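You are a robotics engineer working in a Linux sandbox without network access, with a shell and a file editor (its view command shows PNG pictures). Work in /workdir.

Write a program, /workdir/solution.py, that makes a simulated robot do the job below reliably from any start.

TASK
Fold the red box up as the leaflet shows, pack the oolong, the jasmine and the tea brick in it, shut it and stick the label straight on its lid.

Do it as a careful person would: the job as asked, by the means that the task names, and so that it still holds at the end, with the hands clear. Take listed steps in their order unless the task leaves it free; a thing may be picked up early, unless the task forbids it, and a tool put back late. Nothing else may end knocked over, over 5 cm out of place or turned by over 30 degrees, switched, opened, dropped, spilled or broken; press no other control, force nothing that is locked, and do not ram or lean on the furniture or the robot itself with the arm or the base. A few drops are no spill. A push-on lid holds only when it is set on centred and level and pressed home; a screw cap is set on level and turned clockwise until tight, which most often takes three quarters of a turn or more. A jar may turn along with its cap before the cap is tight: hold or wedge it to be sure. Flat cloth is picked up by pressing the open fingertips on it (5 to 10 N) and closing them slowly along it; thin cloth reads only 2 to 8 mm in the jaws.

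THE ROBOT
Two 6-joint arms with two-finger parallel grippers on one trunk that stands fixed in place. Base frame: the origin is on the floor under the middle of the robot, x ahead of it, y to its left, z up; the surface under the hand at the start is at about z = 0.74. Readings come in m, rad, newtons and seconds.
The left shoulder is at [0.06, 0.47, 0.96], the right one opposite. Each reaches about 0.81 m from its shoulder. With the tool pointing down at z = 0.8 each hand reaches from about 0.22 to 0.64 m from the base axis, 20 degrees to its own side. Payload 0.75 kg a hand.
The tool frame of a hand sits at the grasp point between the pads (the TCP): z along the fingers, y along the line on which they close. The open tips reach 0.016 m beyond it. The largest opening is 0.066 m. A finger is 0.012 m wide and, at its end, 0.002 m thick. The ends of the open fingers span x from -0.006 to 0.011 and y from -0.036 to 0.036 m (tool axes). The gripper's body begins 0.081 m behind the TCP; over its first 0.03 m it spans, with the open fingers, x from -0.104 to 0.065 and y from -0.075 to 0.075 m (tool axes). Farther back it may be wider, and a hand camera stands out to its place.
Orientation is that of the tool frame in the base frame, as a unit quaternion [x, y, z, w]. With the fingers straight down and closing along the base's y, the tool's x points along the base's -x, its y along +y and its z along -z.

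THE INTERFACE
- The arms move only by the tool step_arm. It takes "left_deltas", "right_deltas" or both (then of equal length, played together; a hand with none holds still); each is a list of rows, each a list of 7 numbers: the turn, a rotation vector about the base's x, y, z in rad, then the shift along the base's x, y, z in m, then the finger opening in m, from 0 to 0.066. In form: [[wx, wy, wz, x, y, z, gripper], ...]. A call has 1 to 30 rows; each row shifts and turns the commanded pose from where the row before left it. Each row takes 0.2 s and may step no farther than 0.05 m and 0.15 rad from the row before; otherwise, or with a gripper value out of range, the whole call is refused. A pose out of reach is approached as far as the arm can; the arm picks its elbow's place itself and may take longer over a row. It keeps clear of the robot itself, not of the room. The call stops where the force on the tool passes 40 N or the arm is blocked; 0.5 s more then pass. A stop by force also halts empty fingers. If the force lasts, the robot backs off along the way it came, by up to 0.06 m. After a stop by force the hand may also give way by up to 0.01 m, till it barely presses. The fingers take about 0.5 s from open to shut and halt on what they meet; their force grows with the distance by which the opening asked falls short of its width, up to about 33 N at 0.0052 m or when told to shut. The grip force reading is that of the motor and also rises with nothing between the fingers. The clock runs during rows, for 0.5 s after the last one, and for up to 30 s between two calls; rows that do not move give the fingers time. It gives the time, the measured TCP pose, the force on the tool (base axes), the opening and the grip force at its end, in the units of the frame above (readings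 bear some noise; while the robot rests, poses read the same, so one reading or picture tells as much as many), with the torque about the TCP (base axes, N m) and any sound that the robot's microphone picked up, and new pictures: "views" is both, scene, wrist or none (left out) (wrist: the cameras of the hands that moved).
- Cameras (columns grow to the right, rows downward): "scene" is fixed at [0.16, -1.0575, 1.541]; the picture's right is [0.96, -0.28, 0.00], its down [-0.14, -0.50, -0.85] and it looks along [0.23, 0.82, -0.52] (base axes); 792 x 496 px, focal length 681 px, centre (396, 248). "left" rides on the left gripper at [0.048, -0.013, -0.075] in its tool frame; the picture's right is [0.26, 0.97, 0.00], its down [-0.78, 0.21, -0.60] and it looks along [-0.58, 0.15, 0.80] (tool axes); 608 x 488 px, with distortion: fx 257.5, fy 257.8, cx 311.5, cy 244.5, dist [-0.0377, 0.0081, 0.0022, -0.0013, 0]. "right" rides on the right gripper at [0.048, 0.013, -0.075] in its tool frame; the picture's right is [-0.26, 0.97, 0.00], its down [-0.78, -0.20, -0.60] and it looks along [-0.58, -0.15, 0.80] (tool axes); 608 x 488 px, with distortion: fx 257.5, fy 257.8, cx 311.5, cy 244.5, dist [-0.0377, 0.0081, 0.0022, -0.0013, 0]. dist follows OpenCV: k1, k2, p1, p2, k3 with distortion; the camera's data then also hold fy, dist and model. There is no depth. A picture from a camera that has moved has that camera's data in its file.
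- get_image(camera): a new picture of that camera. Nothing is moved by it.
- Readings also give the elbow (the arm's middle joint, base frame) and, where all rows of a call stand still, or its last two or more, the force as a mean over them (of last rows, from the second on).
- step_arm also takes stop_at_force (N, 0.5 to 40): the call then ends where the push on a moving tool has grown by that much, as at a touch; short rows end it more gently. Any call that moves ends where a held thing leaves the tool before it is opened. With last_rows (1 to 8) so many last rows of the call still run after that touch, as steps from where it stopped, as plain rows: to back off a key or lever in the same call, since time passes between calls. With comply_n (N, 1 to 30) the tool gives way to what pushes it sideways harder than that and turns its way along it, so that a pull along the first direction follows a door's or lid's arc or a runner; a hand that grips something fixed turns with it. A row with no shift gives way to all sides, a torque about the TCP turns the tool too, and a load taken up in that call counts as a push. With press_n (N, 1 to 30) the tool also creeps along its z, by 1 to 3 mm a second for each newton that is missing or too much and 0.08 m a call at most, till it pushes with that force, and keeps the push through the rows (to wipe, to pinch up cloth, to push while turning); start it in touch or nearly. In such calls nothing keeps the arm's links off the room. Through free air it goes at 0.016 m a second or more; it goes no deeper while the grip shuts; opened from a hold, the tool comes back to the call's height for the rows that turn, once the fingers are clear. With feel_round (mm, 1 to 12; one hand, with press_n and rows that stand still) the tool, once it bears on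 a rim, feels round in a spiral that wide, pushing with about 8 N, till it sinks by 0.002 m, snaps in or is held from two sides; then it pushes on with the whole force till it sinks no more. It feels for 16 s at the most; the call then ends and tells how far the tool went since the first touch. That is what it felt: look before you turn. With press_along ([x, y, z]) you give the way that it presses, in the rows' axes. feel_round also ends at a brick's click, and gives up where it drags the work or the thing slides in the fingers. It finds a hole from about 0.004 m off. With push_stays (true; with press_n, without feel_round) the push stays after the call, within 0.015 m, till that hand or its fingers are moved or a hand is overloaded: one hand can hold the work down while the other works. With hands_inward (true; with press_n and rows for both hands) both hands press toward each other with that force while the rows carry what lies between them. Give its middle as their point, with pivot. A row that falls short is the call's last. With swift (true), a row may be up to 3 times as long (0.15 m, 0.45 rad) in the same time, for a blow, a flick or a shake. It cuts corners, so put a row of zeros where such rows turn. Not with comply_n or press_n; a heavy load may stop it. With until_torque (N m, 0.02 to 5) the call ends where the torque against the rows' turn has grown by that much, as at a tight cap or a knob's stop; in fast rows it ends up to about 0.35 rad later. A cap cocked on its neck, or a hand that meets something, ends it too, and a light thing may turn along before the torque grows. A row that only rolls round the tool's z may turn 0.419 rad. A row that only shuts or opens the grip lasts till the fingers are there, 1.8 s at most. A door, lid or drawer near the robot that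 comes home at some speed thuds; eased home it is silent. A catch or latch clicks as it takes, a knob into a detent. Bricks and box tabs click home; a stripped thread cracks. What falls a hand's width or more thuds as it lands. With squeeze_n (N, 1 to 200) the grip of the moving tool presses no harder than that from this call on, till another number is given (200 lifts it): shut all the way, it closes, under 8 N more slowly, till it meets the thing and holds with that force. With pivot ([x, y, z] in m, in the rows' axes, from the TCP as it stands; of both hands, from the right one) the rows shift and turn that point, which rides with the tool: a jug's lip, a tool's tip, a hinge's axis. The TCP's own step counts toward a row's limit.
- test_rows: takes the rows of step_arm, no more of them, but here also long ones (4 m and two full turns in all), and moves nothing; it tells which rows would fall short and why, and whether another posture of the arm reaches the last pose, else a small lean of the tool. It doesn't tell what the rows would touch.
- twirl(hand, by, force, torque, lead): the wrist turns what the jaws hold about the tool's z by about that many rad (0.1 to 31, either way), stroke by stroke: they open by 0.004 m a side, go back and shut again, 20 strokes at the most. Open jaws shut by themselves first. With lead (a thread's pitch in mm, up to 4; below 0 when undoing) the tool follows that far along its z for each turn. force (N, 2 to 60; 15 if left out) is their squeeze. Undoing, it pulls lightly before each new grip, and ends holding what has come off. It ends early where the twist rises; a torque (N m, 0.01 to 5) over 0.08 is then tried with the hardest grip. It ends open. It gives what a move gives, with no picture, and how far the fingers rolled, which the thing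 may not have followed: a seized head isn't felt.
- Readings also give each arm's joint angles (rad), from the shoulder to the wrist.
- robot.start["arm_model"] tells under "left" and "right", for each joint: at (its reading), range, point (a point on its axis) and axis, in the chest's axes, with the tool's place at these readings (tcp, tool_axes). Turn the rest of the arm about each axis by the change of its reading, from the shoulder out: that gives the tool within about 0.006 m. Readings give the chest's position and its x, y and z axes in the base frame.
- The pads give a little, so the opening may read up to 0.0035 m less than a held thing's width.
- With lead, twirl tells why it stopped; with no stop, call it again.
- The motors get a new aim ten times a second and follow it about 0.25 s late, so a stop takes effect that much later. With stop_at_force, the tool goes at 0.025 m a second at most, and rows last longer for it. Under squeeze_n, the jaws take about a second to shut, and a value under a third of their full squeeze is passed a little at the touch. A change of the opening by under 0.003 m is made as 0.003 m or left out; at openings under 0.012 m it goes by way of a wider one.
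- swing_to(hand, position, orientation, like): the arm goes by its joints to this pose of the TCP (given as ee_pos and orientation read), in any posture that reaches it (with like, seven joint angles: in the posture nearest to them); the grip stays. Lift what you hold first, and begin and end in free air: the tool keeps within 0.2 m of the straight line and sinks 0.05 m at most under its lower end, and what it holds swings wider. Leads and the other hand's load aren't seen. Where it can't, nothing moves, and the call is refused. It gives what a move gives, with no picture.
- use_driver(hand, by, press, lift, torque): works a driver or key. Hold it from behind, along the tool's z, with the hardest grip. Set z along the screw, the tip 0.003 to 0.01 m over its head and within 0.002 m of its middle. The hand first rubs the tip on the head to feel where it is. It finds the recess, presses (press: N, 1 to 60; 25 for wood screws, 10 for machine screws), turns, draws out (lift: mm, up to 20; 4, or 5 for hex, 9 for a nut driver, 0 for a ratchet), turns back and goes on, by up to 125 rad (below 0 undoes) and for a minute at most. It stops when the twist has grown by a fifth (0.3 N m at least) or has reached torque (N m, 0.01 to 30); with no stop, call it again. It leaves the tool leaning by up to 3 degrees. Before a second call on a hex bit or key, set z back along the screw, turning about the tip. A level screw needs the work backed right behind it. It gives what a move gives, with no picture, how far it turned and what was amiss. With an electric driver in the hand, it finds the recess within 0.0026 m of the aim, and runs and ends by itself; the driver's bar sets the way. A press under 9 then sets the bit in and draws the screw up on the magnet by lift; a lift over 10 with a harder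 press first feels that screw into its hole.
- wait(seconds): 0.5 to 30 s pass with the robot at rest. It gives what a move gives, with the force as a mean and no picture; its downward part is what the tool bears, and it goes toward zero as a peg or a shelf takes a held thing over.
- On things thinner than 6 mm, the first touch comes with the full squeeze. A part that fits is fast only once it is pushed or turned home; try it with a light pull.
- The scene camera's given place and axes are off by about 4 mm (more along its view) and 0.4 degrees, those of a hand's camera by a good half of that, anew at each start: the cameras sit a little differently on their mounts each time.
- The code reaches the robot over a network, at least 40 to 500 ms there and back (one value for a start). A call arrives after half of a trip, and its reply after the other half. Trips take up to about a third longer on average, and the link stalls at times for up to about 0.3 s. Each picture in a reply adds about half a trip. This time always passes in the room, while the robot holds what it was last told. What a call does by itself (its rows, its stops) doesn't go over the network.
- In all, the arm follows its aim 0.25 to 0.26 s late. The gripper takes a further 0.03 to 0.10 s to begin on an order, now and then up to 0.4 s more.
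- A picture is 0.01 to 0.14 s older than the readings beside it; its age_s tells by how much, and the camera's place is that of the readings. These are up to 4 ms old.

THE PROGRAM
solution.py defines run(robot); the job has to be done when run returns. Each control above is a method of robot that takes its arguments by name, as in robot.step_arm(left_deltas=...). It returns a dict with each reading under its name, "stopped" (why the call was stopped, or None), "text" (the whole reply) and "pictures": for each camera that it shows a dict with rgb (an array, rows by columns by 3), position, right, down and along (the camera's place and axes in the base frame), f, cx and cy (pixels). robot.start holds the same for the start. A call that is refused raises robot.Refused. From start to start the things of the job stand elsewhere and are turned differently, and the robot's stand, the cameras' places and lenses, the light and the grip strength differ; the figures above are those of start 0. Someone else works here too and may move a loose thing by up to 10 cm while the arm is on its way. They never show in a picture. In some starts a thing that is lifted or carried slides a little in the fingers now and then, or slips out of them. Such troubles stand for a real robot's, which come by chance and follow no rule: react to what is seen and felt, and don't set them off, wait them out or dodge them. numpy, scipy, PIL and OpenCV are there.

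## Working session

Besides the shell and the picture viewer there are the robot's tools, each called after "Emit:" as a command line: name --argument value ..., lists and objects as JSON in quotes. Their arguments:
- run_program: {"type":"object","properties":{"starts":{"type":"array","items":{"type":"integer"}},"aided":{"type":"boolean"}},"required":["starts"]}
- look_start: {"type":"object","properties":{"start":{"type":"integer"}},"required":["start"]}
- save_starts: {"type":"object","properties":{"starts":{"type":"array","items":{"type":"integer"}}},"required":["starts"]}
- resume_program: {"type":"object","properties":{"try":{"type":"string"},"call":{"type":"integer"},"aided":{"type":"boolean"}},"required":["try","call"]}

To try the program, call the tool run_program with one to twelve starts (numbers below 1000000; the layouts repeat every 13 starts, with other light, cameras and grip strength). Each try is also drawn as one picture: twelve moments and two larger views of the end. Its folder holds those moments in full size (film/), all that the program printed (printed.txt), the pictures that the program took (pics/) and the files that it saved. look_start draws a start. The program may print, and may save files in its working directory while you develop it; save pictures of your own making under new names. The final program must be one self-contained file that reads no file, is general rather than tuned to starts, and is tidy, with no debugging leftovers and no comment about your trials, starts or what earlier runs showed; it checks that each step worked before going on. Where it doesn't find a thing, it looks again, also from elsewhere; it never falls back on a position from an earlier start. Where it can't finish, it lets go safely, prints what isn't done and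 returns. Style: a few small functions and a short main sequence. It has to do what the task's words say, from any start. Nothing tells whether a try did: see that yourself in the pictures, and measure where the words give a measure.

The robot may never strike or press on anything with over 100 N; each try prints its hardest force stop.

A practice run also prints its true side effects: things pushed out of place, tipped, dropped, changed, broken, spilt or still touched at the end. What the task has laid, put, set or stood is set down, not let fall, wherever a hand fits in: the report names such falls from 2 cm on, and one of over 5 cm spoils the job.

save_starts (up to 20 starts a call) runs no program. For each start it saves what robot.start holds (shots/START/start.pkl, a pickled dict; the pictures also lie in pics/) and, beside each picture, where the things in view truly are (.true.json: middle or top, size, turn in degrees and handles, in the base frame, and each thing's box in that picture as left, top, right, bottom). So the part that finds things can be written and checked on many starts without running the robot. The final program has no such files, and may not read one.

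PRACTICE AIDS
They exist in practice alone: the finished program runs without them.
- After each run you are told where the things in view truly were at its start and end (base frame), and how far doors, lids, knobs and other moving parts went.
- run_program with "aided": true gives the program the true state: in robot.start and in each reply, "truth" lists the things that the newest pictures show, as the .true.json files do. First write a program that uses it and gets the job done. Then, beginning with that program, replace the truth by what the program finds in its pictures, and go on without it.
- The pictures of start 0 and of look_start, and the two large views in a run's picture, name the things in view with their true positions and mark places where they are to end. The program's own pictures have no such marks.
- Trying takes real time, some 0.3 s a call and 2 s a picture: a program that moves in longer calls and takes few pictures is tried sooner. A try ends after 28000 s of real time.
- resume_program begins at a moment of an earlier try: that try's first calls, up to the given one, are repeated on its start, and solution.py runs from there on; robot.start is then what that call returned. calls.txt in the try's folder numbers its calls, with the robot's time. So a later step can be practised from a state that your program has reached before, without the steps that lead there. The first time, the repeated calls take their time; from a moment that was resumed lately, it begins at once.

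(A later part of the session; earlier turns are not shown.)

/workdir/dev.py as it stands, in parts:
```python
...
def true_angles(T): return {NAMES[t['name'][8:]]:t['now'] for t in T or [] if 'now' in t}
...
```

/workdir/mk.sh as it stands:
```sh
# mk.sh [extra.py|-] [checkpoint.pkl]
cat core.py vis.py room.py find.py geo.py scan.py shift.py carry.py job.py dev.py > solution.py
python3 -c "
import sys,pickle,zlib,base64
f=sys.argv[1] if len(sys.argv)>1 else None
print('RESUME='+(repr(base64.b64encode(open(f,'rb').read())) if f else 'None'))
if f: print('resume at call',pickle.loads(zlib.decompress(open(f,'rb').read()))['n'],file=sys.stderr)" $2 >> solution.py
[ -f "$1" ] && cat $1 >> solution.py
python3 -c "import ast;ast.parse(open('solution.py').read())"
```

```bash
cd /workdir && head -22 runs/066_start28/printed.txt | cut -c1-170
```

```text
363 free l(56 -15 71)e(1 -1 0)w7.0 r(85 7 42)e(-2 2 4)w45.8 F (2 2 4) g 0.0
364 36 l(57 -15 38)e(1 -1 4)w7.0 r(84 6 42)e(-3 1 3)w45.5 F (-8 -6 5) g 0.5
365   back l(42 -13 35)e(1 1 1)w7.0 r(84 6 42)e(-3 1 3)w45.8 F (9 7 -3) g 0.2
366  * t fearL=98 front=86 innerR=115 topR=11 box(364 42 -96) err(2 -6 2) l(42 -13 35)e(1 1 1)w7.0 r(84 6 42)e(-3 1 3)w45.8
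367 26 l(59 -11 29)e(-1 3 4)w6.7 r(84 6 41)e(-3 1 3)w45.8 F (-12 -7 9) g 0.0
368   back l(47 -14 26)e(1 0 2)w7.0 r(84 6 41)e(-3 1 3)w46.1 F (9 7 -4) g 0.4
369  * t back=85 fearL=98 front=86 innerR=131 topR=9 box(364 42 -96) err(2 -6 2) l(47 -14 26)e(1 0 2)w7.0 r(84 6 41)e(-3 1 3)w46.1
370 20 l(63 -9 19)e(-5 5 1)w6.1 r(86 7 39)e(-1 2 1)w46.4 F (-17 -9 7) g 0.0
371   back l(54 -13 21)e(0 1 2)w7.0 r(85 6 40)e(-2 2 2)w46.4 F (9 7 -4) g 0.0
372  * t back=85 fearL=98 front=86 innerR=124 topR=28 box(370 39 -99) err(-4 -3 5) l(54 -13 21)e(0 1 2)w7.0 r(85 6 40)e(-2 2 2)w46.4
374 down l(68 -10 15)e(-1 4 2)w6.7 r(87 4 35)e(-0 -1 1)w47.6 F (-8 -5 6) g 0.2
375   back l(55 -12 15)e(0 2 3)w7.0 r(87 4 35)e(1 -1 1)w47.3 F (9 9 -4) g 0.0
376  * t back=85 fearL=98 front=84 innerR=96 topR=60 box(369 38 -100) err(-3 -2 6) tilt3 l(55 -12 15)e(0 2 3)w7.0 r(87 4 35)e(1 -1 1)w47.3
377 74 l(68 -8 15)e(-3 6 3)w6.4 r(88 4 34)e(1 -1 -1)w47.0 F (-14 -8 5) g 0.1
378   back l(59 -12 17)e(2 2 4)w7.0 r(87 3 34)e(0 -2 -1)w47.3 F (8 7 -4) g 0.0
379  * t back=85 fearL=98 front=84 innerR=83 topR=77 box(369 38 -100) err(-3 -2 6) tilt5 l(59 -12 17)e(2 2 4)w7.0 r(87 3 34)e(0 -2 -1)w47.3
380 77 l(67 -7 13)e(-8 7 1)w5.2 r(89 4 32)e(2 -1 -2)w47.6 F (-26 -13 12) g 0.1
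381   back l(61 -11 16)e(1 3 3)w7.0 r(89 3 32)e(2 -1 -2)w47.6 F (10 7 -6) g 0.0
382  * t back=85 fearL=98 front=84 innerR=83 topR=83 box(370 35 -101) err(-4 1 7) tilt4 l(61 -11 16)e(1 3 3)w7.0 r(89 3 32)e(2 -1 -2)w47.6
383 80 l(68 -6 14)e(-10 8 1)w4.6 r(90 5 32)e(3 0 -2)w48.1 F (-30 -14 14) g 0.0
384   back l(63 -10 16)e(0 4 3)w7.0 r(90 4 32)e(3 -1 -3)w48.1 F (10 10 -5) g 0.0
385  * t back=85 fearL=98 front=83 innerR=82 topR=84 box(372 34 -102) err(-6 2 8) tilt3 l(63 -10 16)e(0 4 3)w7.0 r(90 4 32)e(3 -1 -3)w48.1
```

```bash
cd /workdir && cat > e.py <<'E'
def run(robot):
    def shot(tag):
        r=robot.get_image(camera='left'); cv2.imwrite(f'q_{tag}.png',np.asarray(r['pictures']['left']['rgb'])[...,::-1]); T=r['truth']
        print(tag,{k:round(v) for k,v in true_angles(T).items() if k[-1]=='R'},[(t['centre'],t['tilt']) for t in T if t['name']=='red box'])
    shot('0')
    for k,w in enumerate((.012,.03)):
        r=robot.step_arm(left_deltas=[[0,0,0,0,0,0,w]]*4,views='none'); print(r['text'][:60],r['left_gripper_width']); shot(str(k+1))
E
sh mk.sh e.py
```

```text
(no output)
```

Emit:
resume_program --try "064_start28" --call 374 --aided true

```text
start 28: the program ran to its end; ended at 834 s after 5 calls; force stops 0; side effects: gift box right inner is still touched; gift box is still touched; picture: runs/067_start28/film.png
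truly, at the start (base frame, m): red box middle [0.394, 0.049, 0.741], turned -100.0 degrees; oolong middle [0.266, 0.235, 0.758], turned 122.0 degrees; red box inside top [0.398, 0.048, 0.743], turned -100.0 degrees; jasmine middle [0.618, 0.382, 0.758], turned 112.0 degrees; tea brick middle [0.508, 0.286, 0.751], turned 75.0 degrees; label middle [0.549, -0.314, 0.815], turned -105.0 degrees; red box right outer wall middle [0.374, -0.069, 0.741], turned to -0.0 degrees (shut 90.0, open 0.0); red box right front ear middle [0.3, -0.049, 0.741], turned to -0.0 degrees (shut 90.0, open 0.0); red box right wall top middle [0.369, -0.097, 0.741], turned to -0.0 degrees (shut 90.0, open 0.0); red box right inner wall middle [0.364, -0.125, 0.741], turned to 0.0 degrees (shut 90.0, open 0.0); red box left inner wall middle [0.424, 0.222, 0.741], turned to 0.0 degrees (shut 90.0, open 0.0); red box right back ear middle [0.449, -0.075, 0.741], turned to 0.0 degrees (shut 90.0, open 0.0); red box front wall middle [0.318, 0.062, 0.741], turned to 0.0 degrees (shut 90.0, open 0.0); red box left wall top middle [0.419, 0.194, 0.741], turned to -0.0 degrees (shut 90.0, open 0.0); red box left outer wall middle [0.414, 0.166, 0.741], turned to -0.0 degrees (shut 90.0, open 0.0); red box left front ear middle [0.338, 0.172, 0.741], turned to -0.0 degrees (shut 90.0, open 0.0)
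truly, at the end (base frame, m): red box middle [0.36, 0.017, 0.816], turned -99.0 degrees; oolong middle [0.322, 0.454, 0.758], turned 117.0 degrees; red box inside top [0.364, 0.017, 0.817], turned -99.0 degrees; jasmine middle [0.618, 0.382, 0.758], turned 112.0 degrees; tea brick middle [0.516, 0.422, 0.751], turned 59.0 degrees; label middle [0.549, -0.314, 0.815], turned -105.0 degrees; red box right inner wall middle [0.356, -0.044, 0.876], turned to 99.5 degrees (shut 90.0, open 0.0); red box right outer wall middle [0.353, -0.059, 0.876], turned to 87.9 degrees (shut 90.0, open 0.0); red box right wall top middle [0.359, -0.048, 0.9], turned to 58.6 degrees (shut 90.0, open 0.0); red box right back ear middle [0.382, -0.063, 0.869], turned to 89.2 degrees (shut 90.0, open 0.0); red box front wall middle [0.315, 0.038, 0.848], turned to 86.9 degrees (shut 90.0, open 0.0); red box back wall middle [0.416, 0.015, 0.831], turned to 88.2 degrees (shut 90.0, open 0.0); red box right lid wing middle [0.424, -0.05, 0.938], turned to -1.4 degrees (shut 90.0, open 0.0); red box lid middle [0.437, 0.04, 0.899], turned to -1.0 degrees (shut 90.0, open 0.0); red box left front ear middle [0.349, 0.112, 0.81], turned to 98.2 degrees (shut 90.0, open 0.0); red box tuck flap middle [0.458, 0.065, 0.963], turned to -0.0 degrees (shut 90.0, open 0.0)
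truly, parts that move: red box right outer wall turns from 90 (shut) to 0 (open) degrees: -0 at the start, -0 to 90.6 on the way, 87.9 at the end; red box right front ear turns from 90 (shut) to 0 (open) degrees: -0 at the start, -0 to 93 on the way, 89.4 at the end; red box right wall top turns from 90 (shut) to 0 (open) degrees: -0 at the start, -0 to 91.1 on the way, 58.6 at the end; red box right inner wall turns from 90 (shut) to 0 (open) degrees: 0 at the start, 0 to 131 on the way, 99.5 at the end; red box left inner wall turns from 90 (shut) to 0 (open) degrees: 0 at the start, 0 to 0 on the way, 0 at the end; red box right back ear turns from 90 (shut) to 0 (open) degrees: 0 at the start, 0 to 93 on the way, 89.2 at the end; red box front wall turns from 90 (shut) to 0 (open) degrees: 0 at the start, 0 to 88.2 on the way, 86.9 at the end; red box left wall top turns from 90 (shut) to 0 (open) degrees: -0 at the start, -0 to -0 on the way, -0 at the end
0 {'innerR': 95, 'outerR': 90, 'topR': 84, 'bearR': 89, 'wingR': -1} [([0.359, 0.055, 0.832], 11)]
t: 830.2
left_ee_pos: [0.3413, -0.0209, 0.8698]
left_orienta 0.0119
1 {'innerR': 95, 'outerR': 90, 'topR': 84, 'bearR': 89, 'wingR': -1} [([0.36, 0.049, 0.838], 11)]
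t: 833.0
left_ee_pos: [0.3431, -0.0203, 0.8704]
left_orienta 0.0296
2 {'innerR': 100, 'outerR': 88, 'topR': 58, 'bearR': 89, 'wingR': -1} [([0.36, 0.018, 0.816], 25)]
```

```bash
cd /workdir && python3 - <<'E'
import cv2,glob,numpy as np
out=[]
for f in sorted(glob.glob('runs/067_start28/q_*.png')):
    c=cv2.imread(f)[120:290,230:460].astype(np.float32)/255; out.append(cv2.resize((c**.5*255).astype(np.uint8),None,fx=2.6,fy=2.6,interpolation=cv2.INTER_CUBIC))
cv2.imwrite('v/a.png',np.hstack(out))
E
```

```text
(no output)
```

View /workdir/v/a.png

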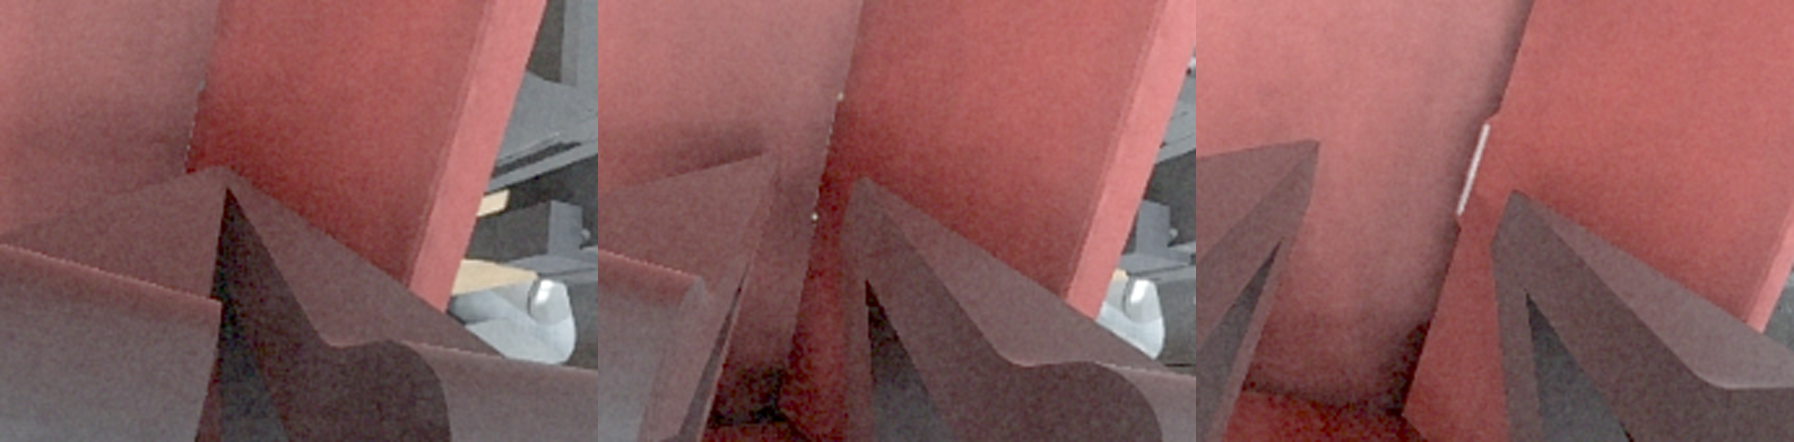

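```bash
cd /workdir && ls && wc -l core.py vis.py room.py find.py geo.py scan.py shift.py carry.py job.py dev.py && cat mk.sh
```

```text
an1.py
an2.py
an3.py
an4.py
an5.py
an6.py
an7.py
base.py
cal.pkl
carry.py
chk.py
core.py
dev.py
e.py
ed.py
feas.py
find.py
geo.py
job.py
kin.py
mk.sh
mont.py
off.py
old
pics
pr.sh
rect.py
room.py
runs
scan.py
shift.py
shots
solution.py
start0
sv
sv.sh
t.py
t2.py
t_find.py
t_plan.py
v
vis.py
  259 core.py
  129 vis.py
   88 room.py
   78 find.py
   99 geo.py
   87 scan.py
   77 shift.py
  108 carry.py
  247 job.py
  120 dev.py
 1292 total
# mk.sh [extra.py|-] [checkpoint.pkl]
cat core.py vis.py room.py find.py geo.py scan.py shift.py carry.py job.py dev.py > solution.py
python3 -c "
import sys,pickle,zlib,base64
f=sys.argv[1] if len(sys.argv)>1 else None
print('RESUME='+(repr(base64.b64encode(open(f,'rb').read())) if f else 'None'))
if f: print('resume at call',pickle.loads(zlib.decompress(open(f,'rb').read()))['n'],file=sys.stderr)" $2 >> solution.py
[ -f "$1" ] && cat $1 >> solution.py
python3 -c "import ast;ast.parse(open('solution.py').read())"
```

```bash
cd /workdir && cat core.py
```

```text
import re
import numpy as np, time, pickle, cv2
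from scipy.spatial import KDTree
from scipy.spatial.transform import Rotation as Rot
from scipy.sparse.csgraph import dijkstra
np.set_printoptions(precision=1,suppress=True,linewidth=200)
TABLE=0.74
OPEN=0.066
UP=np.array([0,0,1.])
def rx(a): c,s=np.cos(a),np.sin(a); return np.array([[1,0,0],[0,c,-s],[0,s,c]])
def ry(a): c,s=np.cos(a),np.sin(a); return np.array([[c,0,s],[0,1,0],[-s,0,c]])
def rz(a): c,s=np.cos(a),np.sin(a); return np.array([[c,-s,0],[s,c,0],[0,0,1]])
def expm(w): return cv2.Rodrigues(np.asarray(w,float))[0]
def logm(R): return Rot.from_matrix(R).as_rotvec()
def wrap(a): return (a+np.pi)%(2*np.pi)-np.pi
def unit(v): v=np.asarray(v,float); return v/np.linalg.norm(v)
def frame(z,x):
    z=unit(z); x=np.array(x,float); x=unit(x-z*(x@z))
    return np.c_[x,np.cross(z,x),z]
def framey(z,y):
    z=unit(z); y=np.array(y,float); y=unit(y-z*(y@z))
    return np.c_[np.cross(y,z),y,z]
class Failed(Exception): pass
def cs(deg): return np.cos(np.radians(deg)),np.sin(np.radians(deg))
# ---------------------------------------------------------------- arms
L1,L2,L3,BEND=np.hypot(0.06,0.3),0.3,0.1997,np.arctan2(0.06,0.3)
TOOL=np.array([[0,0,1.],[0,1,0],[-1,0,0]])
TIP=np.array([0.0035,0,0.016])
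LO=np.array([-3.03,-1.8,0.3,-3.03,-1.8,-3.03]); HI=np.array([3.03,1.19,3.08,3.03,2.17,3.03])
def fk(side,q):
    R=rz(-side*q[0])@ry(q[1]); p=np.array([0.06,0.47*side,0.96])+R@np.array([0.06,0,0.3])
    R=R@ry(q[2]-np.pi/2); p=p+R[:,0]*L2
    R=R@rx(-side*q[3])@ry(q[4])@rx(-side*q[5]); p=p+R[:,0]*L3
    return p,R@TOOL
def ik(side,p,R,near):
    w=p-R[:,2]*L3-np.array([0.06,0.47*side,0.96])
    r=np.hypot(w[0],w[1]); c=(r*r+w[2]**2-L1*L1-L2*L2)/(2*L1*L2)
    if c>1: return None
    e=np.arccos(c)
    q0=-side*np.arctan2(w[1],w[0]); q1=np.arctan2(r,w[2])-np.arctan2(L2*np.sin(e),L1+L2*c)-BEND; q2=e+BEND
    M=(rz(-side*q0)@ry(q1+q2-np.pi/2)).T@R@TOOL.T
    b=np.arccos(np.clip(M[0,0],-1,1)); a=-side*np.arctan2(M[1,0],-M[2,0]); g=-side*np.arctan2(M[0,1],M[0,2])
    sols=[q for q in (np.array([q0,q1,q2,a,b,g]),np.array([q0,q1,q2,wrap(a+np.pi),-b,wrap(g+np.pi)])) if (q>LO).all() and (q<HI).all()]
    return min(sols,key=lambda q:np.abs(q-near).sum()) if sols else None
def levers(side,q):
    """How the fingertips move with each joint, 6 by 3."""
    def tip(q): p,R=fk(side,q); return p+R@TIP
    p=tip(q)
    return np.array([(tip(q+d*1e-4)-p)/1e-4 for d in np.eye(6)])
def _slab(*rows): return np.array([(x,y,z) for z,x0,x1,y0,y1 in rows for x in (x0,x1) for y in (y0,y1)])/1000
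FINGER=[_slab((17,-2,9.5,-1,4),(-9,-11,14.5,1,15)),_slab((-9,-11,14.5,1,15),(-45,-20,21,3,34),(-66,-20,21,3,36))]
SAG=np.array([0,0.035,0.04,0.06,0.012,0])
STIFF=np.array([43,265,227,10.4,37.1,10.4])
class Arm:
    def __init__(s,rig,name,side):
        s.rig,s.name,s.side=rig,name,side
        s.block=slice(0,15) if side>0 else slice(15,30)
        s.read(rig.robot.start)
        s.cmd=fk(side,s.q+SAG*levers(side,s.q)[:,2])
        s.dead=np.array([3,17,6.5,4,4,4])*1e-3; s.bias=np.zeros(6); s.way=np.zeros(6)
        s.aim=s.q.copy(); s.lead=s.q.copy(); s.grip=OPEN; s.push=np.zeros(3); s.load=0.; s.adrift=False
    def read(s,r):
        s.q=np.delete(r[s.name+'_joint angles'],2); s.width=r[s.name+'_gripper_width']; s.force=np.array(r[s.name+'_wrist_force']); s.torque=np.array(r.get(s.name+'_ft_torque',[0,0,0]))
    def tool(s,q,x=None):
        c=(s.rig.x if x is None else x)[s.block]; p,R=fk(s.side,q+c[:6])
        return p+c[6:9],R
    def tip(s,q=None):
        p,R=s.tool(s.q if q is None else q)
        return p+R@TIP,R
    def solve(s,p,R,near=None):
        c=s.rig.x[s.block]; q=ik(s.side,p-R@TIP-c[6:9],R,s.aim if near is None else near)
        return None if q is None else q-c[:6]
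    def plan(s,poses,step,turn,joint):
        """Joint aims and openings, one a row, through the given fingertip poses."""
        out=[]; q=s.aim; g0=s.grip; F0=s.push
        for pose in poses:
            p,R=pose[:2]; g=pose[2] if len(pose)>2 and pose[2] is not None else g0; F=np.array(pose[3],float) if len(pose)>3 else np.zeros(3); p0,R0=s.tip(q); w=logm(R@R0.T)
            end=s.solve(p,R,pose[4] if len(pose)>4 else q)
            if end is None: raise Failed(f'the {s.name} hand cannot reach {np.round(p*1000)}')
            if joint:
                n=int(np.ceil(max(np.abs(end-q)[:3].sum()*0.5/step,np.abs(end-q)[3:].max()/0.15,1)))
                fine=[s.tip(q+(end-q)*f) for f in np.linspace(0,1,n+1)]
                n=int(np.ceil(n*max(1,max(np.linalg.norm(logm(a[1]@b[1].T)) for a,b in zip(fine,fine[1:]))/turn)))
                qs=[q+(end-q)*(k+1)/n for k in range(n)]
            else:
                n=int(np.ceil(max(np.linalg.norm(p-p0)/step,np.linalg.norm(w)/turn,np.linalg.norm(F-F0)/3,1e-3))); qs=[]
                for k in range(n):
                    f=(k+1)/n; q=s.solve(p0+(p-p0)*f,expm(w*f)@R0,q)
                    if q is None: raise Failed(f'the {s.name} hand cannot get to {np.round(p*1000)}')
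                    qs.append(q)
            out+=[(a,g0+(g-g0)*(k+1)/n,F0+(F-F0)*(k+1)/n) for k,a in enumerate(qs)]; q=qs[-1]; g0=g; F0=F
        return out
    def follow(s,q,poses):
        """The joint angles along the poses from q on, or None where the wrist cannot follow them."""
        qs=[q]
        for a,b in zip(poses,poses[1:]):
            w=logm(b[1]@a[1].T); n=int(np.linalg.norm(w)/.12)+1
            for f in np.arange(1,n+1)/n:
                qs.append(s.solve(a[0]+f*(b[0]-a[0]),expm(f*w)@a[1],qs[-1]))
                if qs[-1] is None or np.abs(qs[-1]-qs[-2]).max()>1: return None
        qs=np.array(qs)
        return qs if (qs>LO).all() and (qs<HI).all() else None
    def postures(s,poses):
        q=s.solve(*poses[0][:2])
        return [] if q is None else [qs for qs in (s.follow(q,poses),s.follow(flipped(q),poses)) if qs is not None]
    def posture(s,poses):
        """Joint angles for the first pose from which the wrist can follow the rest without turning over."""
        options=s.postures(poses)
        if not options: raise Failed(f'the {s.name} hand cannot make the move from {np.round(poses[0][0]*1000)}')
        return min(options,key=lambda qs:np.abs(qs[0]-s.aim).sum()+3*(qs[0,4]<0)+20*max(0,np.abs(qs[:,[3,5]]).max()-2.75))[0]
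    def swing(s,q):
        """By the joints to q, which also gives the arm a known command again."""
        J=levers(s.side,q); s.way=np.sign(q-s.q); p,R=fk(s.side,q+SAG*J[:,2]+s.bias+s.dead*s.way)
        r=s.rig.robot.swing_to(hand=s.name,position=p.tolist(),orientation=Rot.from_matrix(R).as_quat().tolist(),like=np.insert(q,2,0).tolist())
        s.read(r); s.cmd,s.aim,s.lead,s.push,s.adrift=(p,R),q.copy(),q.copy(),np.zeros(3),False
        if r['stopped']: s.resync(); raise Failed(f'the {s.name} hand met something on its way')
    def row(s,q,g,F):
        """One row of step_arm, led by the joints' friction and sag."""
        J=levers(s.side,q); lead=q+J@F/STIFF
        s.way=np.clip(s.way+(lead-s.lead)/0.0015,-1,1); s.aim,s.lead,s.grip,s.push=q,lead,g,F
        p,R=fk(s.side,lead+SAG*J[:,2]+s.bias+s.dead*s.way)
        w,d=logm(R@s.cmd[1].T),p-s.cmd[0]
        w*=min(1,0.149/max(np.linalg.norm(w),1e-9)); d*=min(1,0.049/max(np.linalg.norm(d),1e-9))
        s.cmd=(s.cmd[0]+d,expm(w)@s.cmd[1])
        return [*w,*d,float(np.clip(g,0,OPEN))]
    def resync(s):
        s.cmd=fk(s.side,s.q+SAG*levers(s.side,s.q)[:,2]); s.aim=s.q.copy(); s.lead=s.q.copy(); s.push=np.zeros(3); s.way[:]=0; s.adrift=True
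    def learn(s):
        if s.adrift: return
        e=s.aim-s.q
        if np.abs(e[[3,5]]).max()>0.025 and abs(s.q[4])<0.45: e[[3,5]]=0
        e=np.clip(e,-0.015,0.015)*(np.abs(s.way)>0.99)
        s.bias+=0.6*e; s.dead=np.clip(s.dead+0.2*e*s.way,0.001,0.025)
    def at(s,u,v,w): return s.rig.at(-s.side*u,v,w)
    def dir(s,u,v,w): return s.rig.box()[0]@unit([-s.side*u,v,w])
    def pose(s,point,back,camera,grip=None,push=(0,0,0)):
        return s.at(*point),frame(-s.dir(*back),s.dir(*camera)),grip,s.dir(*push)*np.linalg.norm(push) if any(push) else np.zeros(3)
    def error(s): return s.tip()[0]-s.tip(s.aim)[0]
class Rig:
    def __init__(s,robot):
        s.robot=robot; s.reply=robot.start
        arm=[0.02,0.01,0.012,0.045,0.025,0.04]+[0.004]*3+[0.0025]*3+[0.003]*3
        s.x=np.zeros(39); s.P=np.diag(np.array(arm*2+[0.006]*3+[0.006]*3+[0.02,0.02,0.1])**2)
        s.left,s.right=Arm(s,'left',1),Arm(s,'right',-1); s.arms=(s.left,s.right)
        s.ang={}; s.fixed={}; s.things={}; s.clicks=0; s.goal=None
    def other(s,a): return s.left if a is s.right else s.right
    def call(s,rows,**options):
        """One step_arm call; returns why it was stopped, if it was."""
        reply=s.robot.step_arm(views='none',**{a.name+'_deltas':r for a,r in rows.items()},**options)
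        s.clicks+='click' in reply['text']
        for a in s.arms:
            a.read(reply)
            if reply['stopped'] and a in rows: a.resync()
            if abs(a.q[3]-a.aim[3])>2.4: a.aim,a.lead=flipped(a.aim),flipped(a.lead)
        return reply['stopped']
    def move(s,paths,step=0.025,turn=0.11,joint=False,free=True,hold=0,**options):
        """Take the fingertips through poses (point, axes, opening, push); free says that they touch nothing."""
        plans={a:a.plan(p if isinstance(p,list) else [p],step,turn,joint) for a,p in paths.items()}
        done,n=0,max(map(len,plans.values()))+hold
        while done<n:
            end=min(n,done+30)
            why=s.call({a:[a.row(*p[min(i,len(p)-1)]) for i in range(done,end)] for a,p in plans.items()},**options)
            if why and ('left the tool' not in why or any(a.load for a in plans)): raise Failed(why)
            done=done+max(1,int(re.search(r'row (\d+)',why)[1])) if why else end
        if free:
            for a in plans: a.learn()
        else: s.loosen(.001,.007)
    def dwell(s,seconds):
        """Keep still, so that a fold that is held takes its set."""
        s.robot.wait(seconds=seconds)
    def settle(s,a,tol=0.0012,tries=3):
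        for _ in range(tries):
            if np.linalg.norm(a.error())<tol: break
            e=a.aim-a.q; a.way=np.where(np.abs(e)>0.0015,np.sign(e),a.way*0.5)
            s.call({a:[a.row(a.aim,a.grip,a.push)]}); a.learn()
    # ------------------------------------------------------------ seeing
    def box(s,x=None):
        b=(s.x if x is None else x)[36:]
        return rz(b[2]),np.array([b[0],b[1],TABLE+CARD/2])
    def at(s,u,v,w=0.):
        R,t=s.box()
        return t+R@np.array([u,v,w])/1000-UP*CARD/2
    def local(s,p):
        R,t=s.box()
        return (p-t+UP*CARD/2)@R*1000
    def camera(s,view,x):
        if view.arm is None: return view.p0+x[30:33],expm(x[33:36])@view.R0
        a=view.arm; c=x[a.block]; p0,R0=fk(a.side,view.q); p,R=a.tool(view.q,x)
        return p+R@((view.p0-p0)@R0+c[9:12]),R@expm(c[12:15])@R0.T@view.R0
    def look(s,arm=None,pic=None):
        name=arm.name if arm else 'scene'
        if pic is None:
            pic=s.robot.get_image(camera=name)['pictures'][name]
        v=View(pic); v.arm=arm; v.q=arm.q.copy() if arm else None; v.p0,v.R0=v.p,v.R
        v.p,v.R=s.camera(v,s.x)
        if arm:
            p,R=arm.tool(v.q)
            for k in (1,-1):
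                for part in FINGER:
                    hull=cv2.convexHull(v.project(p+((part+[0,arm.width/2,0])*[1,k,1])@R.T).astype(np.int32))
                    cv2.fillConvexPoly(v.hidden,hull,1)
        v.classify(); shade(v)
        return v
    def match(s,views,box,ang):
        """How much of the red in the views a box in this place and fold accounts for."""
        poses=panel_poses(ang); R,t=s.box(np.r_[s.x[:36],box])
        return np.mean([(v.kind*cover(v,v.R.T@R,(t-v.p)@v.R,poses)).sum()/max((v.kind>0).sum(),200) for v in views])
    def search(s,views,box,free,reach):
        names=list(free); x=np.r_[box,[s.ang.get(n,0.) for n in names]]; x0=x.copy(); spread=np.array([free[n] for n in names],float)
        def score(x): return s.match(views,x[:3],{**s.ang,**dict(zip(names,x[3:]))})-0.002*np.sum(((x-x0)[3:]/spread)**2)
        step=np.r_[reach,reach,reach/0.12,spread]; best=score(x)
        while step[0]>0.0008:
            start=x
            for d in np.diag(step):
                for y in (x+d,x-d):
                    c=score(y)
                    if c>best: x,best=y,c; break
            if x is start: step/=2
            elif (c:=score(2*x-start))>best: x,best=2*x-start,c
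        return best,x[:3],dict(zip(names,x[3:]))
    def jacobian(s,fun):
        y=fun(s.x)
        return y,np.stack([(fun(s.x+d*1e-5)-y)/1e-5 for d in np.eye(len(s.x))],1)
    def update(s,H,S,dy,C):
        K=s.P@H.T@np.linalg.inv(S); s.x=s.x+K@dy; s.P=s.P-K@(S-C)@K.T
    def loosen(s,shift,turn):
        s.P[36:,36:]+=np.diag([shift,shift,turn])**2
    def track(s,view,free={},commit=True):
        view.p,view.R=s.camera(view,s.x); Rb,tb=s.box()
        A0,o0=view.R.T@Rb,(tb-view.p)@view.R
        def rel(x):
            (p,R),(Rb,tb)=s.camera(view,x),s.box(x); D=R.T@Rb@A0.T
            return np.r_[logm(D),(tb-p)@R-D@o0]
        _,H=s.jacobian(rel)
        S=H@s.P@H.T+np.diag([0.005]*3+[0.0008]*3 if view.arm else [0.0003]*3+[0.0003]*3)**2
        f=fit_box(view,A0,o0,S,s.ang,free)
        if f and commit and f['n']>=30:
            s.update(H,S,f['x'][:6],f['cov'][:6,:6]); s.ang=f['ang']; view.p,view.R=s.camera(view,s.x)
        return f
    def fit_fingers(s,view):
        a=view.arm; f=np.linspace(.15,.85,8)[:,None]; P=[]; side=[]
        for k in (1,-1):
            A,B=np.array([8.4,32.4*k,16]),np.array([-1,32.4*k,16]); O=A+[0,2.9*k,0]
            for p,q in ((O+[5.1,10.7*k,-25],O),(A,B),(B,B+[-9.2,2.6*k,-25])): P.append(p+f*(q-p)); side.append(k)
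        P=np.array(P)/1000
        def pixels(x):
            p,R=a.tool(view.q,x); c,Rc=s.camera(view,x)
            return view.pix((p+P@R.T-c)@Rc)
        px=pixels(s.x); t=px[:,-1]-px[:,0]; t*=(np.array(side)/np.linalg.norm(t,axis=1))[:,None]
        N=np.repeat(np.c_[-t[:,1],t[:,0]],len(f),0); px=px.reshape(-1,2)
        y,H=s.jacobian(lambda x:(pixels(x).reshape(-1,2)*N).sum(1)); S0=H@s.P@H.T; r=np.zeros(len(y))
        for reach in (22,12,6,3):
            d=np.arange(-reach,reach+.1,.5); L=px[:,None]+N[:,None]*(r[:,None]+d)[...,None]
            b0,b1=sample(view.bright,L-N[:,None]),sample(view.bright,L+N[:,None]); sc=(b1-b0)*(b0<90)
            z=r+d[sc.argmax(1)]
            for c in (reach,reach/2,reach/4):
                noise=np.diag(np.where(sc.max(1)>12,1.+(c/3)**2,1e6)*(1+((z-r)/c)**2)**2); r=S0@np.linalg.solve(S0+noise,z)
        K=s.P@H.T@np.linalg.inv(S0+noise); s.x=s.x+K@z; s.P=s.P-K@H@s.P
        return int((np.abs(z-r)<1).sum())
```

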